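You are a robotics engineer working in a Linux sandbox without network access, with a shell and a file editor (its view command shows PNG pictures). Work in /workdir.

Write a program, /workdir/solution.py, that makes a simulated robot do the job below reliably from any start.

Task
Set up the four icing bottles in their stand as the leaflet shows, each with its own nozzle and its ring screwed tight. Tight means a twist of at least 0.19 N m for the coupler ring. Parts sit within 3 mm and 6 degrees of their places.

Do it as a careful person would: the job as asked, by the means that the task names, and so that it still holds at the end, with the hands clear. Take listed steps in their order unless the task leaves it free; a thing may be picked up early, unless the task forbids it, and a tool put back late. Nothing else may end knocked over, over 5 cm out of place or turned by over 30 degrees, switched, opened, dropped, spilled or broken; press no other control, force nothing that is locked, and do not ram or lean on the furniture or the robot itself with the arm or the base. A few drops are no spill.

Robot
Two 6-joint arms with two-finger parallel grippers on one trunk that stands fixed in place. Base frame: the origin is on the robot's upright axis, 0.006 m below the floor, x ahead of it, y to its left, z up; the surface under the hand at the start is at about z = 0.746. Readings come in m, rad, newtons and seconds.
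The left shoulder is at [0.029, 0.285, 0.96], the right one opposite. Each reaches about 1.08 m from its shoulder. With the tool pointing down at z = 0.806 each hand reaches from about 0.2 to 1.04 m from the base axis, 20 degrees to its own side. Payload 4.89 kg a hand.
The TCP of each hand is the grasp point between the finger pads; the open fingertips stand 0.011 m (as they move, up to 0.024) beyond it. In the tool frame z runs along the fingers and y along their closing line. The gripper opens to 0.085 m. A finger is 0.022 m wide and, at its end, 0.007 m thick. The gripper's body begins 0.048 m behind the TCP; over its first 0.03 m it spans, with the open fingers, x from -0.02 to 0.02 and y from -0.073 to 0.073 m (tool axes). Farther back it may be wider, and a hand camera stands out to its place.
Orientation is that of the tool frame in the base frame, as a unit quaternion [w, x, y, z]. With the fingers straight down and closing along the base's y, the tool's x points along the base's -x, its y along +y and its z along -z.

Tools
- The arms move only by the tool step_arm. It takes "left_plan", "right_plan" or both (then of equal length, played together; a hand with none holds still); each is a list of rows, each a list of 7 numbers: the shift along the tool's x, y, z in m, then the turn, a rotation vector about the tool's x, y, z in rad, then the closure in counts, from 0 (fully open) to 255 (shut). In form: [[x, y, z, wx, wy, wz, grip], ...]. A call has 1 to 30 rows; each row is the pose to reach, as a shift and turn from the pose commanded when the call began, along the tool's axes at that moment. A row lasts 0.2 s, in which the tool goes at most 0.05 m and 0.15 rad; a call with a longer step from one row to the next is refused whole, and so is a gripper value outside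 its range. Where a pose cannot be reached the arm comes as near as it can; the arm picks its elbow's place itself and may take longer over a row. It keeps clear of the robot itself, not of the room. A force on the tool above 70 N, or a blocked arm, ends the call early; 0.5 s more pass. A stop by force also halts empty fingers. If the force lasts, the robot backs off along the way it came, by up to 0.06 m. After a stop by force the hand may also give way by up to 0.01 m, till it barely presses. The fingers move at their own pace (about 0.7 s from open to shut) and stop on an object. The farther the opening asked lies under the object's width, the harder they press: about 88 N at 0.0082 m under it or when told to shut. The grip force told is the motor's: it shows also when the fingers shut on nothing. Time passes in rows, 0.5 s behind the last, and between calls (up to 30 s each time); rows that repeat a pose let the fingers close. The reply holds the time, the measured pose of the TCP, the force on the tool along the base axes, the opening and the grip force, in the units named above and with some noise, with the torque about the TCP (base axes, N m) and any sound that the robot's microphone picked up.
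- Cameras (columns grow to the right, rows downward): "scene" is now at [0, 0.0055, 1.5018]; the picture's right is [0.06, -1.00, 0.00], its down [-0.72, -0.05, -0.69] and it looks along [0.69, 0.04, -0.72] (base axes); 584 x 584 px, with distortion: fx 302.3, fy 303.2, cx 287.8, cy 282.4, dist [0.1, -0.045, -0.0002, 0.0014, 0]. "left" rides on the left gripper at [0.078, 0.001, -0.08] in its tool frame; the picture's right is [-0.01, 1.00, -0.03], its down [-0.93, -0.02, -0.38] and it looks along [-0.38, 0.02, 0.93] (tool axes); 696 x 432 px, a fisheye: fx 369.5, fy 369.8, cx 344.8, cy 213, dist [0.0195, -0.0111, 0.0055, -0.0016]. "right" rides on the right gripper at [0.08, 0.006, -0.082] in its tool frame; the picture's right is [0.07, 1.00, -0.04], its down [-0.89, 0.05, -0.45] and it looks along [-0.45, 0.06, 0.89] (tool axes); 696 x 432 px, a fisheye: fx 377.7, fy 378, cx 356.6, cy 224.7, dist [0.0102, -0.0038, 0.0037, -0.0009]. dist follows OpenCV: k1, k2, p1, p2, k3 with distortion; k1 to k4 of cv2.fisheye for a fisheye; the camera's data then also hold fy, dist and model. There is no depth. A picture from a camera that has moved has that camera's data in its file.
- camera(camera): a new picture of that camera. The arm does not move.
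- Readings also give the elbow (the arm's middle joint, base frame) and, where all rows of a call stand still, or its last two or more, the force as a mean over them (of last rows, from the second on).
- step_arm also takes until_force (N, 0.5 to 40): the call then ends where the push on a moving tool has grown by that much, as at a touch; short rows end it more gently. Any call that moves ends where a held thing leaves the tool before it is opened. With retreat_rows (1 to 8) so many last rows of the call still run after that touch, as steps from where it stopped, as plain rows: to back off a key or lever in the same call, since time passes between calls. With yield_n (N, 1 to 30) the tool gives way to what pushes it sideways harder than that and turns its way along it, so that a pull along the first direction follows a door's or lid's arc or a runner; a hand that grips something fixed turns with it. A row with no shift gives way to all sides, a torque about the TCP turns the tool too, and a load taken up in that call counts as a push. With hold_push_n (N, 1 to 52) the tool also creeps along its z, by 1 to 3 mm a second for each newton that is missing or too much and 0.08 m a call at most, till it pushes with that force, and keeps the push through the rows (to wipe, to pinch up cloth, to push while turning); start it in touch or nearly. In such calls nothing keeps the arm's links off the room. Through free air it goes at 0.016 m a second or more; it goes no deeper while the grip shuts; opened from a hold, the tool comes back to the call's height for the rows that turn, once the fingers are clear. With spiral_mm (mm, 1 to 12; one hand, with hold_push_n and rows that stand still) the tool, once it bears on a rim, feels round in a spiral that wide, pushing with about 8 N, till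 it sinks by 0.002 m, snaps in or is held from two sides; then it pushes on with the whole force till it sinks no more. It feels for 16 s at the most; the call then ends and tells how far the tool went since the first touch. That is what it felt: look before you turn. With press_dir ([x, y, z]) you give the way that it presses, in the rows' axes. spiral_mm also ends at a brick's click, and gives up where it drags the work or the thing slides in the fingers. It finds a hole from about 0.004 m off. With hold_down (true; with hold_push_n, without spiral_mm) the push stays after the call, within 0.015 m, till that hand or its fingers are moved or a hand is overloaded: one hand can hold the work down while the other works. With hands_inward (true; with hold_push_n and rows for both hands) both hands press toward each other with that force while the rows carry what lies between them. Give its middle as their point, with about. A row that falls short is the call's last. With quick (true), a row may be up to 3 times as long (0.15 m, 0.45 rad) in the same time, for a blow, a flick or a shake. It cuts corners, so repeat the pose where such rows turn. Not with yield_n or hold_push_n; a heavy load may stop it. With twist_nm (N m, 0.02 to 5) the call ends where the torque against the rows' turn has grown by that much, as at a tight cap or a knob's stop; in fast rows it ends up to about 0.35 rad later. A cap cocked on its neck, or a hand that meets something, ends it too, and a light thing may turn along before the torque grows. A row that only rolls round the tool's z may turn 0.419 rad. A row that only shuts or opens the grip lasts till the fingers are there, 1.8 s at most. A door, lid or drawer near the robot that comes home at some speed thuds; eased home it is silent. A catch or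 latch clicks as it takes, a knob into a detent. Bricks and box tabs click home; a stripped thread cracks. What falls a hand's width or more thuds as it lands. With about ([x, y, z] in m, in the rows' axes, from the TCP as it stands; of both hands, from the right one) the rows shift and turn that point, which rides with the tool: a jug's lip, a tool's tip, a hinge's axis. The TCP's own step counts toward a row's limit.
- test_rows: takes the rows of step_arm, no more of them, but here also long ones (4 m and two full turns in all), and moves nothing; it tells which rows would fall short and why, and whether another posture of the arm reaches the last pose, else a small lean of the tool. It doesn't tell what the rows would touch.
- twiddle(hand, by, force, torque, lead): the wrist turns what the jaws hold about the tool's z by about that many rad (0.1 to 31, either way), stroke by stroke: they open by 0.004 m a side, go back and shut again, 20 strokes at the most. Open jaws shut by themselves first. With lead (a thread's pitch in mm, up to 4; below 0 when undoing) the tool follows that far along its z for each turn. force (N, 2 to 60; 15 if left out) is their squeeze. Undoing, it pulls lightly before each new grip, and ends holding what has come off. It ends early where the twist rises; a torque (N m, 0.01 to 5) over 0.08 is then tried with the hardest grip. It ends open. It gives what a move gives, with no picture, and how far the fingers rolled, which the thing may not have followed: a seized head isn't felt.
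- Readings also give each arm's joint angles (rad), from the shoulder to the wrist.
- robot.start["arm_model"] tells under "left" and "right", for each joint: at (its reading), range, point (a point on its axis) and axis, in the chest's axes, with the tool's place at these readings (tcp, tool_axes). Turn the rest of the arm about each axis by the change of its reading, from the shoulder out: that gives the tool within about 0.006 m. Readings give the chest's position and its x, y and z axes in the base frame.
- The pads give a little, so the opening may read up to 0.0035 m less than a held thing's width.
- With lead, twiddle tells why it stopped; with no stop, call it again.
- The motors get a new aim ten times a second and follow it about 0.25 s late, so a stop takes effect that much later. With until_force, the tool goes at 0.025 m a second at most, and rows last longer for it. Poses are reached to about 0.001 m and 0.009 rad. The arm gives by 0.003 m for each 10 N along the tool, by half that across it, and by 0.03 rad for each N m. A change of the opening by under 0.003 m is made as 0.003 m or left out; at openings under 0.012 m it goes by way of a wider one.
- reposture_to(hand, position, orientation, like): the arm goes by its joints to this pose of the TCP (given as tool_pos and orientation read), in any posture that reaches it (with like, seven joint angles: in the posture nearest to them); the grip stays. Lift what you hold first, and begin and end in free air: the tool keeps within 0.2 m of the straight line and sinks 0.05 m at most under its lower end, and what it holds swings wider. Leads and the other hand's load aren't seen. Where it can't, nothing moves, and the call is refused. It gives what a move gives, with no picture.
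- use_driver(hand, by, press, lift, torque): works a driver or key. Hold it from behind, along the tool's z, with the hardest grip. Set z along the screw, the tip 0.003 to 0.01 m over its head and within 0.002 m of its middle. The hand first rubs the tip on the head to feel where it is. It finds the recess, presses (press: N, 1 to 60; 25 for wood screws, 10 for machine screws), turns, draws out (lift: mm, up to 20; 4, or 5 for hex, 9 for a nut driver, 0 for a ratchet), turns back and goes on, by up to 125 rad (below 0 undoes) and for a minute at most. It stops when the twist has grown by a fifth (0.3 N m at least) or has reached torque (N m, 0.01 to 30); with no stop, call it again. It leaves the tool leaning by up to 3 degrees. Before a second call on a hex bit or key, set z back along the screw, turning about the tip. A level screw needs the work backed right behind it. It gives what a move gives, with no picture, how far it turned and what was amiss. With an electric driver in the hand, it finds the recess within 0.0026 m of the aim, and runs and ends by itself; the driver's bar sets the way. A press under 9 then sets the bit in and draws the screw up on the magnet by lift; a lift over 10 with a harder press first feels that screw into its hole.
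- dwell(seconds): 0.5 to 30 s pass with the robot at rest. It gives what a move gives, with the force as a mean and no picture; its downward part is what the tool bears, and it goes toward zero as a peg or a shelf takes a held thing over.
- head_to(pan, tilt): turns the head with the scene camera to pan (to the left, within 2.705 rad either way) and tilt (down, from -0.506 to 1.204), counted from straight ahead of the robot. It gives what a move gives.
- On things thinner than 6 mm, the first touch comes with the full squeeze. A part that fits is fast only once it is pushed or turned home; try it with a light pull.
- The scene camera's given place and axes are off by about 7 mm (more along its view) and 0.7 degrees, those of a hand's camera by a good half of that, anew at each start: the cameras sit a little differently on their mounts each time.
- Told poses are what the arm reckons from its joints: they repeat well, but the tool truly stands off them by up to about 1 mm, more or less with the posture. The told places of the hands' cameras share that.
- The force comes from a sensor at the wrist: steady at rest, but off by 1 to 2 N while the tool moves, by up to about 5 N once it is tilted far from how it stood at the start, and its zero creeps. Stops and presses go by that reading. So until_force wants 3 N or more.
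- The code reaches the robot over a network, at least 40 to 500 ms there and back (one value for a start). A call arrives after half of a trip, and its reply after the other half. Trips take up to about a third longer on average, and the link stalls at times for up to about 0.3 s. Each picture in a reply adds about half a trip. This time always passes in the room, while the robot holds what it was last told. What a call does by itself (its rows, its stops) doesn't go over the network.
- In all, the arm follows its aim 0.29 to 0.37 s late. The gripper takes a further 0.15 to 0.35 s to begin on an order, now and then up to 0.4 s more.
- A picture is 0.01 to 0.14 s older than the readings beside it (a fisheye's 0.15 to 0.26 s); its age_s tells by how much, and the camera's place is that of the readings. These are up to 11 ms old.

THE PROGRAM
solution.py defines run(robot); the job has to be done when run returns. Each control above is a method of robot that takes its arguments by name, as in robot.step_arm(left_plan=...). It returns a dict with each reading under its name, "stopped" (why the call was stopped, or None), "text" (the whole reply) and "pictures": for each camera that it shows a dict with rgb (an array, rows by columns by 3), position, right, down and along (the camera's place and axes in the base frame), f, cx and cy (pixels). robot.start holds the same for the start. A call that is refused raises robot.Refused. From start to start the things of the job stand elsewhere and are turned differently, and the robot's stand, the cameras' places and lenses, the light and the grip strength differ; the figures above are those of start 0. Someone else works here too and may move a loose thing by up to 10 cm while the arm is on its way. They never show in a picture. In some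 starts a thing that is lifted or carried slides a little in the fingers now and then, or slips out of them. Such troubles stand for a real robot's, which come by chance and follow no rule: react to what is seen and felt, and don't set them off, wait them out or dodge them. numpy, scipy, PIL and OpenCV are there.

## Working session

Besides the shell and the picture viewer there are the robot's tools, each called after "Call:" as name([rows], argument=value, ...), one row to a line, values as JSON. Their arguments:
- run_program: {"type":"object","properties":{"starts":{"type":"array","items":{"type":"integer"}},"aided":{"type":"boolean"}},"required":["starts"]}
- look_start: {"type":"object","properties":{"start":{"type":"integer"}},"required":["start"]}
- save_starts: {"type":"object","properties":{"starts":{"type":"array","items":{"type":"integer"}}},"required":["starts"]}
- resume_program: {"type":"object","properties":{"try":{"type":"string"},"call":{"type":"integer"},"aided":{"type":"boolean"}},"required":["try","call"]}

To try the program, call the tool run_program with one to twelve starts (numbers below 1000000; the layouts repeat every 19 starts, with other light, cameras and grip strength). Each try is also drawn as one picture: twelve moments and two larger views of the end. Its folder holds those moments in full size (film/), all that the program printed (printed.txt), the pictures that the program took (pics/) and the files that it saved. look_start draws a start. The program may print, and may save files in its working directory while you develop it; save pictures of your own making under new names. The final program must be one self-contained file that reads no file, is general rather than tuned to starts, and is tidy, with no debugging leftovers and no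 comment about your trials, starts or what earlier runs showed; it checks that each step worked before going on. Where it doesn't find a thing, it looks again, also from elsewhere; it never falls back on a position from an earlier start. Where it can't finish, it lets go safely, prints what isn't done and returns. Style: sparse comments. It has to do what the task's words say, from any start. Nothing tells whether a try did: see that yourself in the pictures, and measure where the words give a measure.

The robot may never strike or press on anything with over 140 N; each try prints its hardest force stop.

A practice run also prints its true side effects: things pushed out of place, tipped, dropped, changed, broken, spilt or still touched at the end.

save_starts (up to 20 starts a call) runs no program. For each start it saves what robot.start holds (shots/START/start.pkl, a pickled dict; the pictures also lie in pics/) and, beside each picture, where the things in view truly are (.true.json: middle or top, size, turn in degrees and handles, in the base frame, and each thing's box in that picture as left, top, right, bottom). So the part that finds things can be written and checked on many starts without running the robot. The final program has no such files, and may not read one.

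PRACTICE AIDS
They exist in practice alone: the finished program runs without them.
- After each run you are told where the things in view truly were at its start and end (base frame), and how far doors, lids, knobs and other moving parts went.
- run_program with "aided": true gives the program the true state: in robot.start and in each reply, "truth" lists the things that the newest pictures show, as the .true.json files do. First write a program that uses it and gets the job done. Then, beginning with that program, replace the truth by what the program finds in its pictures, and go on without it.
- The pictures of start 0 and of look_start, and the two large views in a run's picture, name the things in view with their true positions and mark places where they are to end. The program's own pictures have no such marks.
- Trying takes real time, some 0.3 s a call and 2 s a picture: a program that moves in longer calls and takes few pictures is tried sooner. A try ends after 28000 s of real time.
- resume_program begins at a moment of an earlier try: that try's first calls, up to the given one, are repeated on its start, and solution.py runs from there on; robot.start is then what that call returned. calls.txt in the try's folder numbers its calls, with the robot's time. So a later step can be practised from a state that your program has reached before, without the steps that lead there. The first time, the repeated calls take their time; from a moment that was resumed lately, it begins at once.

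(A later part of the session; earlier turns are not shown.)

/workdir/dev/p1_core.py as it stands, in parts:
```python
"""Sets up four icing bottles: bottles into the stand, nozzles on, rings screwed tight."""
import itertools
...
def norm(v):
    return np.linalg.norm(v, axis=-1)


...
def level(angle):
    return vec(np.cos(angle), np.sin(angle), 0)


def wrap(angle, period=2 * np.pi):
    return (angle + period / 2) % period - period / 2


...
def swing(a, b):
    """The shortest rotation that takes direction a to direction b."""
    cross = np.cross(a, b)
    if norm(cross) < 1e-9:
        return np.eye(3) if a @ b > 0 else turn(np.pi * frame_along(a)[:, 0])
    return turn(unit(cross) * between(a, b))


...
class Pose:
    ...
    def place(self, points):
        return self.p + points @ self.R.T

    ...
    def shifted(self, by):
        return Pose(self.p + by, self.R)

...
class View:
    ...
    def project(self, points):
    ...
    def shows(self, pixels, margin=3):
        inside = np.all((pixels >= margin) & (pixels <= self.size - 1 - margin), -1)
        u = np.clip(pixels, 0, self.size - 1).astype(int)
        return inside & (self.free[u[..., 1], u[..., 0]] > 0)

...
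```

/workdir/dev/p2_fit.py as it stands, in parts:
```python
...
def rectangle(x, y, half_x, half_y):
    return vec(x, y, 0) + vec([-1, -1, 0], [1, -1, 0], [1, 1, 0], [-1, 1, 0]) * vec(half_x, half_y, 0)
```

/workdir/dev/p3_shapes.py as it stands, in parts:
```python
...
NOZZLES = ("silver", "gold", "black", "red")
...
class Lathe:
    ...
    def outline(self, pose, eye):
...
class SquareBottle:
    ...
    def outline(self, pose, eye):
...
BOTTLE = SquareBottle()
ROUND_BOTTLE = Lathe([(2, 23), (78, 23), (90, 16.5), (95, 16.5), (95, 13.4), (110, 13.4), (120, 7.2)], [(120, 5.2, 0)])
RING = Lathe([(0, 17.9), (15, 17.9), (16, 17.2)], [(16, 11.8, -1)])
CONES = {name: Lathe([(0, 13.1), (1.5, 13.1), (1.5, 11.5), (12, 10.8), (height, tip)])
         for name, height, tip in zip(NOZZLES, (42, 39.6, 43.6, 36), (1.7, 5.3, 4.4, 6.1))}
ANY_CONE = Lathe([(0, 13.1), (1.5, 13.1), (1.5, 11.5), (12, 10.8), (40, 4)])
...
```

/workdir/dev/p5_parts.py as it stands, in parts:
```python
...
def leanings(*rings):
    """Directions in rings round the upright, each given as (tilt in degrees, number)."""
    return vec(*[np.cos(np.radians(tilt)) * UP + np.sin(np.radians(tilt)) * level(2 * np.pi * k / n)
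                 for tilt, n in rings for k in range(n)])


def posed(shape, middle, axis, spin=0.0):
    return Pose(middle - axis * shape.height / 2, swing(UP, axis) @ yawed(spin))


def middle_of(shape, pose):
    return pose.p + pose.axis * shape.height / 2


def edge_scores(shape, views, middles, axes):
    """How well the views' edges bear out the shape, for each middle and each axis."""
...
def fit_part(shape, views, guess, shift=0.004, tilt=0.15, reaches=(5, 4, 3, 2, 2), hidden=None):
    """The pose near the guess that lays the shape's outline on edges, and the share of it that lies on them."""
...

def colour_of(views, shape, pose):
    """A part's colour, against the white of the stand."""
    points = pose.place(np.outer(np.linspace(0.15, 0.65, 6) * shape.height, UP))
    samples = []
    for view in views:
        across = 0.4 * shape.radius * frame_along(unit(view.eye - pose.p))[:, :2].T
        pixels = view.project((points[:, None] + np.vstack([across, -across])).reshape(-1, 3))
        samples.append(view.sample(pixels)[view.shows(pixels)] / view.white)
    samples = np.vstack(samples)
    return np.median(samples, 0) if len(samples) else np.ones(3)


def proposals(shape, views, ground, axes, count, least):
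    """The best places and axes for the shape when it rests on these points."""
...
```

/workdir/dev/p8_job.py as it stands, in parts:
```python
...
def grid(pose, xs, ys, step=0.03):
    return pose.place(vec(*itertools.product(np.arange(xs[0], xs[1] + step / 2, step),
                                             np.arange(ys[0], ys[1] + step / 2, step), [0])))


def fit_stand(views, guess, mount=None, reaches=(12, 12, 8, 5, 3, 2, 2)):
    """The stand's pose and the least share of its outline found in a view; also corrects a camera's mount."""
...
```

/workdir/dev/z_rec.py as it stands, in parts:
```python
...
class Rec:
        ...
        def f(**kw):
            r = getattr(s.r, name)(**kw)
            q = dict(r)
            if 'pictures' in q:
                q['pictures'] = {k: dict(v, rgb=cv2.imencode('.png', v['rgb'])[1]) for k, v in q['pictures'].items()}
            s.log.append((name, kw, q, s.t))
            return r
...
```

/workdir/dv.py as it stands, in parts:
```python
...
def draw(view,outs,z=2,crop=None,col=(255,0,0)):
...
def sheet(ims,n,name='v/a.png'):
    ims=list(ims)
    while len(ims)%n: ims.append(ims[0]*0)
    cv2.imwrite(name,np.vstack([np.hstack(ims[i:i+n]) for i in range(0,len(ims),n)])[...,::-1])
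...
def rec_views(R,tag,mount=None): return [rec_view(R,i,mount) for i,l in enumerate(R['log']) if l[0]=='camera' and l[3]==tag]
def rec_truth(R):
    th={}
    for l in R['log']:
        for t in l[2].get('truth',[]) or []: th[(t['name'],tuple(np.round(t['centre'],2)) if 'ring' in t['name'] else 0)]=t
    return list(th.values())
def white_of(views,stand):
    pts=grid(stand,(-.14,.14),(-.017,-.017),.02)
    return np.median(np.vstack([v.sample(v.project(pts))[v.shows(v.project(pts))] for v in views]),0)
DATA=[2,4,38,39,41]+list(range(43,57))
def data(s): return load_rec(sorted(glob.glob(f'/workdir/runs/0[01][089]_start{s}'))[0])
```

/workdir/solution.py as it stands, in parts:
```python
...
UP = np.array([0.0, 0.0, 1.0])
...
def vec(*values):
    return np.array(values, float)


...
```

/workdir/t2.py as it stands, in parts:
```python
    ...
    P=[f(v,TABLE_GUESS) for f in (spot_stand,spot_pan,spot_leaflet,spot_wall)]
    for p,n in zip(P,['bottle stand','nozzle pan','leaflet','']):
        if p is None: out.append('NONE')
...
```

```bash
cd /workdir && cat > t6.py <<'E'
from dv import *
import time,sys
NM=dict(round='silver',star='gold',petal='black',drop='red')
def bbox_c(shape,p):
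    a=np.radians(np.arange(0,360,10)); 
    if shape is BOTTLE: return middle_of(shape,p)
    pts=p.place(vec(*[r*level(x)+z*UP for z,r in zip(shape.z,shape.r) for x in a])); return (pts.min(0)+pts.max(0))/2
res=[]
for s in DATA[int(sys.argv[1])::2]:
    R=data(s); T=rec_truth(R); K=R['kept']; stand=Pose(*K['stand']); pan=Pose(*K['pan']); table=stand.p[2]-.04
    TS={t['name']:t for t in T}
    if s==50: 
        stand=Pose(np.array(TS['bottle stand']['centre'])+.02*UP,stand.R)
        for tag,h in (('calL','left'),('calR','right')):
            m=np.zeros(6); fit_stand(rec_views(R,tag,m),stand,m); K['mounts'][h]=m
    V=rec_views(R,'pan'); wh=white_of(rec_views(R,'calR'),stand)
    for v in V: v.white=wh
    VB=rec_views(R,'bottles'); wh=white_of(rec_views(R,'calL'),stand)
    for v in VB: v.white=wh
    g=grid(pan,(-0.19, 0.15), (-0.25, 0.18),.003); g=np.vstack([g+(table+h-g[0,2])*UP for h in (.002,.008,.014)])
    gb=grid(Pose(*K['wall']).shifted(.002*UP),(-0.42, 0.25), (-0.55, -0.08),.004)
    for shape,axes,key,VV,gg in ((RING,leanings((0,1),(25,8)),'coupler',V,g),(ANY_CONE,leanings((0,1),(97,30)),'icing nozzle',V,g),(ROUND_BOTTLE,leanings((0,1)),'icing bottle',VB,gb)):
        P=proposals(shape,VV,gg,axes,7,.2)
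        for m,a,sc in P:
            t=min(T,key=lambda t:norm(m-t['centre'])); d=norm(m-t['centre'])
            true=d<.012 and key in t['name']
            if shape is ANY_CONE:
                fits=[fit_part(c,VV,Pose(m-a*.02,swing(UP,a))) for c in CONES.values()]; sups=[f[1] for f in fits]
                k=NOZZLES.index(NM[t['name'].split()[0]]) if true else int(np.argmax(sups)); sh=CONES[NOZZLES[k]]; p,sup=fits[k]
            elif shape is RING: sh=RING; p,sup=fit_part(shape,VV,posed(shape,m,a)); sups=[]
            else:
                sh=BOTTLE; fits=[fit_part(sh,VV,posed(sh,m,a,sp),tilt=.03,reaches=(7,5,4,3,2,2)) for sp in (0,.52,1.05)]; sups=[f[1] for f in fits]; p,sup=max(fits,key=lambda f:f[1])
            res.append(dict(s=s,key=key,true=true,name=t['name'],d=d,sc=sc,sup=sup,sups=sups,err=middle_of(sh,p)-t['centre'],err2=bbox_c(sh,p)-t['centre'],tilt=(np.degrees(p.tilt),t['tilt']),yaw=np.degrees(wrap(p.yaw-np.radians(t['yaw']),np.pi/2)),col=colour_of(VV,sh,p),pose=(p.p,p.R)))
pickle.dump(res,open(f'v/res{sys.argv[1]}.pkl','wb'))
E
export OMP_NUM_THREADS=1; (python3 t6.py 0 & python3 t6.py 1; wait)
cat > t7.py <<'E'
from dv import *
res=pickle.load(open('v/res0.pkl','rb'))+pickle.load(open('v/res1.pkl','rb'))
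for name in sorted({r['name'] for r in res if r['true']}):
    Q=[r for r in res if r['true'] and r['name']==name]; g=lambda k:np.array([r[k] for r in Q])
    e=np.minimum(norm(g('err')),norm(g('err2')))*1000
    print(name,len(Q),'sc %.2f sup %.2f err med %.1f max %.1f tilt max %.1f'%(g('sc').min(),g('sup').min(),np.median(e),e.max(),np.abs(g('tilt')@(1,-1)).max()),'dz',(np.median(g('err')[:,2])*1000).round(1),'yaw %.1f'%np.abs(g('yaw')).max() if 'bottle' in name else '')
    c=g('col'); print('   col',(c/c.sum(1)[:,None]).min(0).round(2),(c/c.sum(1)[:,None]).mean(0).round(2),(c/c.sum(1)[:,None]).max(0).round(2),'bright',c.mean(1).min().round(2),c.mean().round(2),c.mean(1).max().round(2), g('sups').mean(0).round(2) if 'nozzle' in name else '')
for key in ('coupler','icing nozzle','icing bottle'):
    Q=[r for r in res if not r['true'] and r['key']==key]
    print(key,'false',[(r['s'],r['name'][:5],round(r['d'],3),round(r['sc'],2),round(r['sup'],2)) for r in sorted(Q,key=lambda r:-r['sup'])[:5]].__repr__().replace('np.float64',''))
E
python3 t7.py
```

```text
blue icing bottle 19 sc 0.52 sup 0.64 err med 1.1 max 1.9 tilt max 0.9 dz 0.5 yaw 5.8
   col [0.19 0.31 0.41] [0.22 0.33 0.45] [0.26 0.35 0.49] bright 0.38 0.49 0.65 
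coupler ring 76 sc 0.68 sup 0.74 err med 0.9 max 2.8 tilt max 2.7 dz -0.1 
   col [0.28 0.31 0.32] [0.32 0.33 0.34] [0.35 0.35 0.38] bright 0.34 0.51 0.83 
drop icing nozzle 19 sc 0.68 sup 0.71 err med 1.0 max 2.2 tilt max 9.4 dz 0.0 
   col [0.55 0.15 0.14] [0.61 0.19 0.19] [0.66 0.23 0.26] bright 0.25 0.33 0.5 [0.66 0.77 0.73 0.84]
green icing bottle 19 sc 0.55 sup 0.65 err med 1.3 max 1.8 tilt max 1.2 dz 0.2 yaw 5.0
   col [0.28 0.41 0.22] [0.3  0.44 0.26] [0.32 0.48 0.29] bright 0.29 0.41 0.53 
petal icing nozzle 19 sc 0.59 sup 0.69 err med 1.1 max 2.7 tilt max 2.2 dz -0.5 
   col [0.25 0.3  0.33] [0.3  0.32 0.37] [0.36 0.33 0.43] bright 0.09 0.13 0.21 [0.72 0.8  0.83 0.8 ]
pink icing bottle 19 sc 0.54 sup 0.61 err med 1.1 max 2.4 tilt max 0.8 dz 0.3 yaw 3.6
   col [0.41 0.22 0.29] [0.44 0.25 0.32] [0.47 0.27 0.34] bright 0.45 0.56 0.72 
round icing nozzle 19 sc 0.59 sup 0.55 err med 0.9 max 4.1 tilt max 15.8 dz 0.1 
   col [0.28 0.31 0.32] [0.32 0.33 0.35] [0.36 0.34 0.4 ] bright 0.35 0.46 0.63 [0.77 0.62 0.61 0.64]
star icing nozzle 19 sc 0.67 sup 0.73 err med 0.9 max 1.8 tilt max 1.6 dz -0.3 
   col [0.4  0.35 0.12] [0.45 0.39 0.17] [0.51 0.41 0.2 ] bright 0.24 0.37 0.5 [0.72 0.86 0.76 0.84]
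yellow icing bottle 19 sc 0.47 sup 0.68 err med 1.2 max 2.6 tilt max 0.8 dz 0.2 yaw 4.0
   col [0.41 0.36 0.12] [0.45 0.39 0.16] [0.48 0.42 0.23] bright 0.42 0.56 0.75 
coupler false [(41, 'drop ', (0.004), (0.46), (0.39)), (53, 'star ', (0.03), (0.42), (0.39)), (47, 'drop ', (0.012), (0.49), (0.38)), (50, 'round', (0.017), (0.41), (0.37)), (4, 'round', (0.011), (0.43), (0.36))]
icing nozzle false [(41, 'round', (0.017), (0.48), (0.49)), (53, 'round', (0.019), (0.49), (0.49)), (49, 'coupl', (0.023), (0.47), (0.49)), (39, 'star ', (0.016), (0.5), (0.48)), (45, 'coupl', (0.029), (0.46), (0.48))]
icing bottle false [(51, 'leafl', (0.17), (0.36), (0.43)), (4, 'leafl', (0.154), (0.33), (0.42)), (55, 'leafl', (0.115), (0.34), (0.41)), (51, 'leafl', (0.188), (0.36), (0.4)), (46, 'blue ', (0.187), (0.32), (0.39))]
```

```bash
cd /workdir && cat > t8.py <<'E'
from dv import *
import dv
res=pickle.load(open('v/res0.pkl','rb'))+pickle.load(open('v/res1.pkl','rb'))
NM=dict(round='silver',star='gold',petal='black',drop='red')
Q=sorted([r for r in res if r['true'] and 'nozzle' in r['name']],key=lambda r:-abs(r['tilt'][0]-r['tilt'][1]))
print([(r['s'],r['name'][:5],round(float(r['tilt'][0])),r['tilt'][1]) for r in Q[:8]])
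ims=[]
for r in Q[:3]:
    V=rec_views(data(r['s']),'pan'); P=Pose(*r['pose']); sh=CONES[NM[r['name'].split()[0]]]
    vs=sorted([v for v in V if v.shows(v.project(P.p),10)],key=lambda v:norm(v.eye-P.p))[:5]
    while len(vs)<5: vs.append(vs[0])
    ims+=[draw(v,[sh.outline(P,v.eye)],3,(middle_of(sh,P),50)) for v in vs]
sheet(ims,5)
Q=[r for r in res if r['true'] and 'bottle' in r['name'] and r['s'] in (2,38,41,44,46,48)]
C={s:(rec_views(data(s),'bottles'),{t['name']:t for t in rec_truth(data(s))}) for s in (2,38,41,44,46,48)}
for rad in (.003,.0045,.006,.0075):
  for top in (.076,.078):
    dv.BOTTLE_CORNER=rad; dv.BODY_TOP=top; BOTTLE.corners=rectangle(0,0,.021-rad,.021-rad)
    F=[fit_part(BOTTLE,C[r['s']][0],Pose(*r['pose']),tilt=.03) for r in Q]
    print(rad,top,np.mean([f[1] for f in F]).round(3),np.abs([np.degrees(wrap(f[0].yaw-np.radians(C[r['s']][1][r['name']]['yaw']),np.pi/2)) for f,r in zip(F,Q)]).round(1))
E
python3 t8.py
```

```text
[(51, 'round', 91, 107), (51, 'drop ', 92, 101), (47, 'drop ', 96, 101), (2, 'round', 104, 107), (56, 'round', 104, 107), (41, 'drop ', 99, 101), (55, 'petal', 2, 0), (39, 'petal', 2, 0)]
0.003 0.076 0.686 [0.9 2.1 2.1 1.1 2.1 1.1 2.8 1.8 0.3 4.  2.1 4.6 8.1 1.6 1.3 4.2 1.3 2.5 0.  0.7 1.2 2.3 1.7 1.5]
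0.003 0.078 0.69 [1.2 1.5 1.8 1.3 2.2 1.7 2.6 2.6 1.4 3.9 3.1 4.9 7.9 1.6 4.1 2.  2.7 2.5 0.4 0.7 1.3 2.  1.7 1.6]
0.0045 0.076 0.707 [0.1 2.5 1.4 2.6 1.1 2.  3.  1.5 0.  3.8 1.4 3.2 6.5 2.  1.5 1.  1.1 2.5 0.6 0.8 1.7 2.  1.7 1.9]
0.0045 0.078 0.711 [0.3 2.  0.9 1.9 0.7 3.1 2.9 2.2 1.  3.6 3.3 3.7 6.2 1.9 2.5 0.8 1.4 2.5 0.8 0.8 1.6 1.8 1.8 1.7]
0.006 0.076 0.737 [0.2 2.1 0.1 1.2 0.4 2.2 2.8 0.7 0.5 3.2 0.3 1.7 4.2 1.6 1.3 0.4 0.9 2.7 1.9 1.1 1.5 1.4 1.2 2.6]
0.006 0.078 0.741 [0.7 1.9 0.2 0.5 0.4 2.6 2.8 1.4 0.2 3.  1.5 2.8 4.2 1.5 1.7 0.6 1.2 2.7 1.7 1.1 1.6 1.4 1.4 1.7]
0.0075 0.076 0.77 [1.4 1.8 0.1 0.2 1.1 1.1 3.1 0.2 0.4 2.  0.5 1.  1.6 1.  1.2 1.7 2.3 2.9 1.  1.4 1.1 0.9 0.8 2. ]
0.0075 0.078 0.773 [1.3 1.7 0.1 0.3 1.3 1.4 3.3 0.6 0.2 2.1 0.4 2.  2.7 0.6 2.3 1.7 2.4 2.9 1.7 1.4 1.1 0.9 1.  1.6]
```

View /workdir/v/a.png

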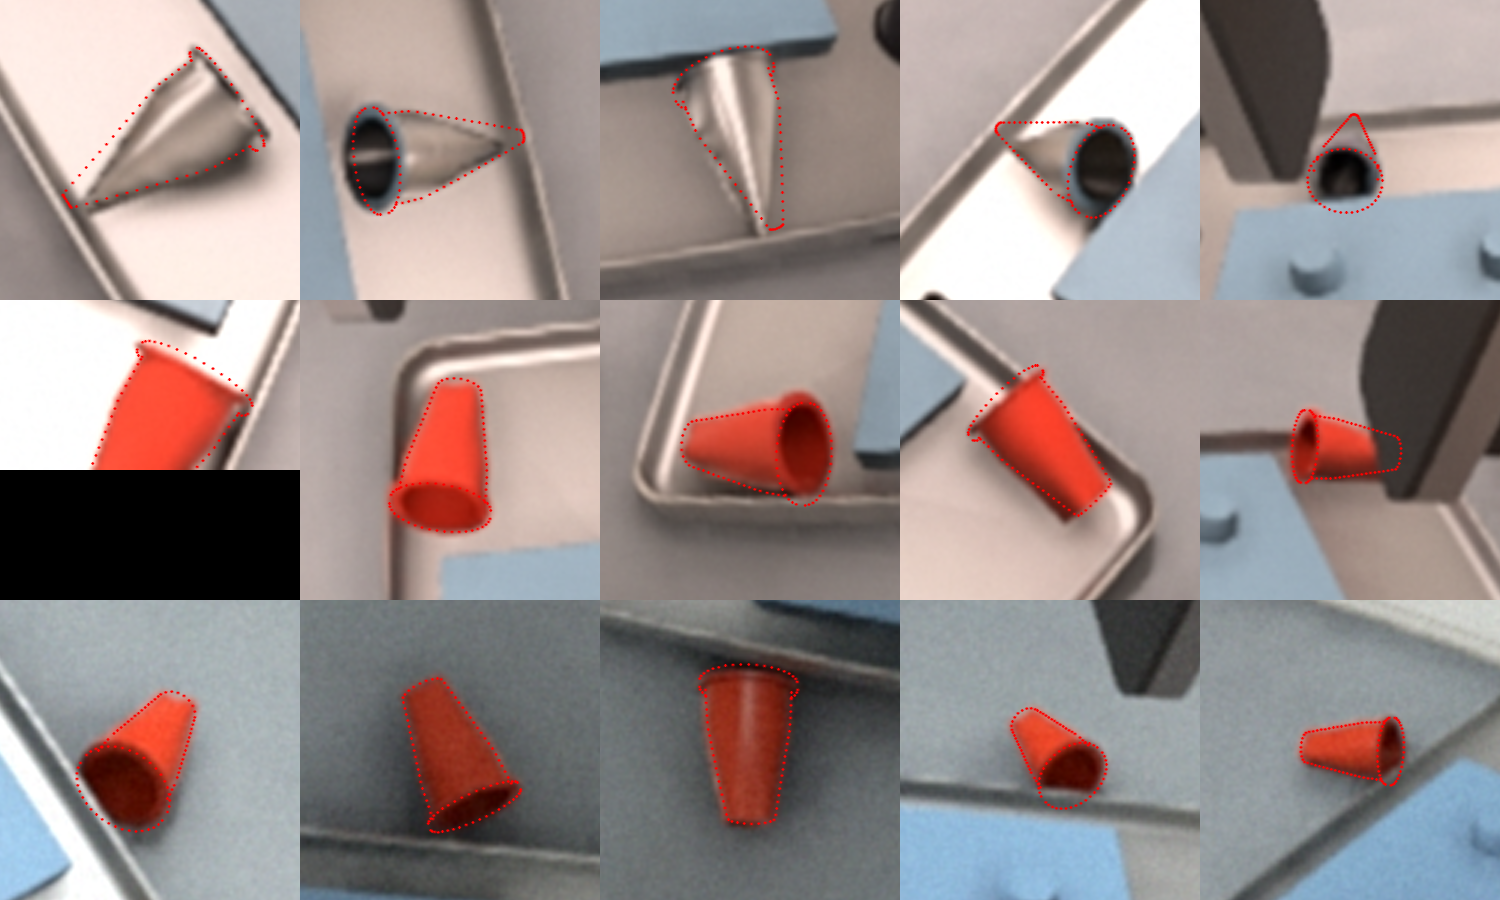

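```bash
cd /workdir && python3 - <<'E'
p='dev/p3_shapes.py'; s=open(p).read()
s=s.replace('(12, 10.8), (height, tip)])','(12, 10.8), (height, tip)], [(0, 10.3, -1)])')
open(p,'w').write(s)
p='dev/p5_parts.py'; s=open(p).read()
s=s.replace('''def colour_of''','''def locate(shape, views, guess, reach=0.004, lean=16, **options):
    """Like fit_part, for a guess that may be further off."""
    steps = np.arange(-reach, reach + 1e-4, 0.002)
    middles = middle_of(shape, guess) + vec(*itertools.product(steps, steps, steps))
    axes = leanings((0, 1), *[(tilt, tilt) for tilt in range(8, lean + 1, 8)]) @ guess.R.T
    scores = edge_scores(shape, views, middles, axes)
    starts = [guess] + [Pose(middles[scores[:, k].argmax()] - axes[k] * shape.height / 2, swing(guess.axis, axes[k]) @ guess.R)
                        for k in np.argsort(-scores.max(0))[:3]]
    return max((fit_part(shape, views, start, **options) for start in starts), key=lambda fit: fit[1])


def colour_of''')
open(p,'w').write(s)
E
cat > t8.py <<'E'
from dv import *
import dv
res=pickle.load(open('v/res0.pkl','rb'))+pickle.load(open('v/res1.pkl','rb'))
NM=dict(round='silver',star='gold',petal='black',drop='red')
Q=[r for r in res if r['true'] and 'nozzle' in r['name'] and r['s']!=50 and (r['tilt'][1]>30 or 'round' in r['name'])]
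out=[]
for r in Q:
    V=rec_views(data(r['s']),'pan'); P=Pose(*r['pose']); sh=CONES[NM[r['name'].split()[0]]]
    p,s=locate(sh,V,P)
    out.append('%d %s %.0f/%d %.2f>%.2f'%(r['s'],r['name'][:3],np.degrees(p.tilt),r['tilt'][1],r['sup'],s))
print(' | '.join(out))
Q=[r for r in res if r['true'] and 'bottle' in r['name'] and r['s'] in (2,38,41,44,46,48)]
C={s:(rec_views(data(s),'bottles'),{t['name']:t for t in rec_truth(data(s))}) for s in (2,38,41,44,46,48)}
for rad in (.0075,.009,.0105,.012):
    dv.BOTTLE_CORNER=rad;  BOTTLE.corners=rectangle(0,0,.021-rad,.021-rad)
    F=[fit_part(BOTTLE,C[r['s']][0],Pose(*r['pose']),tilt=.03) for r in Q]
    print(rad,np.mean([f[1] for f in F]).round(3),np.abs([np.degrees(wrap(f[0].yaw-np.radians(C[r['s']][1][r['name']]['yaw']),np.pi/2)) for f,r in zip(F,Q)]).round(1))
E
python3 t8.py
```

```text
2 sta 86/86 0.85>0.77 | 2 pet 88/88 0.89>0.88 | 2 rou 108/107 0.62>0.67 | 38 rou 0/0 0.85>0.85 | 41 pet 103/103 0.90>0.84 | 41 dro 99/101 0.87>0.73 | 41 sta 102/102 0.88>0.89 | 41 rou 0/0 0.76>0.78 | 44 rou 1/0 0.72>0.72 | 46 rou 0/0 0.84>0.85 | 46 sta 85/85 0.86>0.84 | 48 rou 0/0 0.83>0.83 | 48 pet 86/85 0.83>0.76 | 52 sta 102/102 0.82>0.71 | 52 rou 1/0 0.86>0.86 | 54 rou 0/0 0.78>0.78 | 56 rou 107/107 0.63>0.70 | 4 rou 91/91 0.77>0.74 | 39 rou 1/0 0.79>0.79 | 43 rou 0/0 0.81>0.81 | 45 rou 1/0 0.83>0.84 | 45 pet 103/103 0.87>0.67 | 47 rou 1/0 0.79>0.78 | 47 dro 100/101 0.82>0.75 | 47 pet 102/103 0.82>0.83 | 49 rou 0/0 0.83>0.83 | 49 dro 100/101 0.86>0.78 | 49 pet 103/103 0.81>0.79 | 51 dro 100/101 0.71>0.68 | 51 rou 107/107 0.55>0.65 | 53 rou 0/0 0.84>0.84 | 53 pet 103/103 0.78>0.65 | 55 rou 1/0 0.70>0.71 | 55 sta 103/102 0.78>0.71
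0.0075 0.773 [1.3 1.7 0.1 0.3 1.3 1.4 3.3 0.6 0.2 2.1 0.4 2.  2.7 0.6 2.3 1.7 2.4 2.9 1.7 1.4 1.1 0.9 1.  1.6]
0.009 0.785 [1.5 1.1 0.5 0.4 1.3 0.4 2.4 0.1 0.3 0.3 0.4 1.3 1.4 1.2 2.6 0.3 1.6 1.1 0.6 0.7 0.4 0.3 0.7 0.9]
0.0105 0.78 [0.4 1.1 0.7 0.8 1.1 0.7 3.1 2.1 0.6 0.9 0.3 1.  0.6 1.1 2.3 0.2 1.3 0.3 0.4 0.  0.3 0.2 0.  0.8]
0.012 0.754 [0.3 1.  0.1 1.7 1.1 0.1 3.9 3.1 0.4 2.1 1.4 0.5 0.  0.9 1.4 0.8 0.7 0.1 0.  1.  0.5 0.1 0.1 1.4]
```

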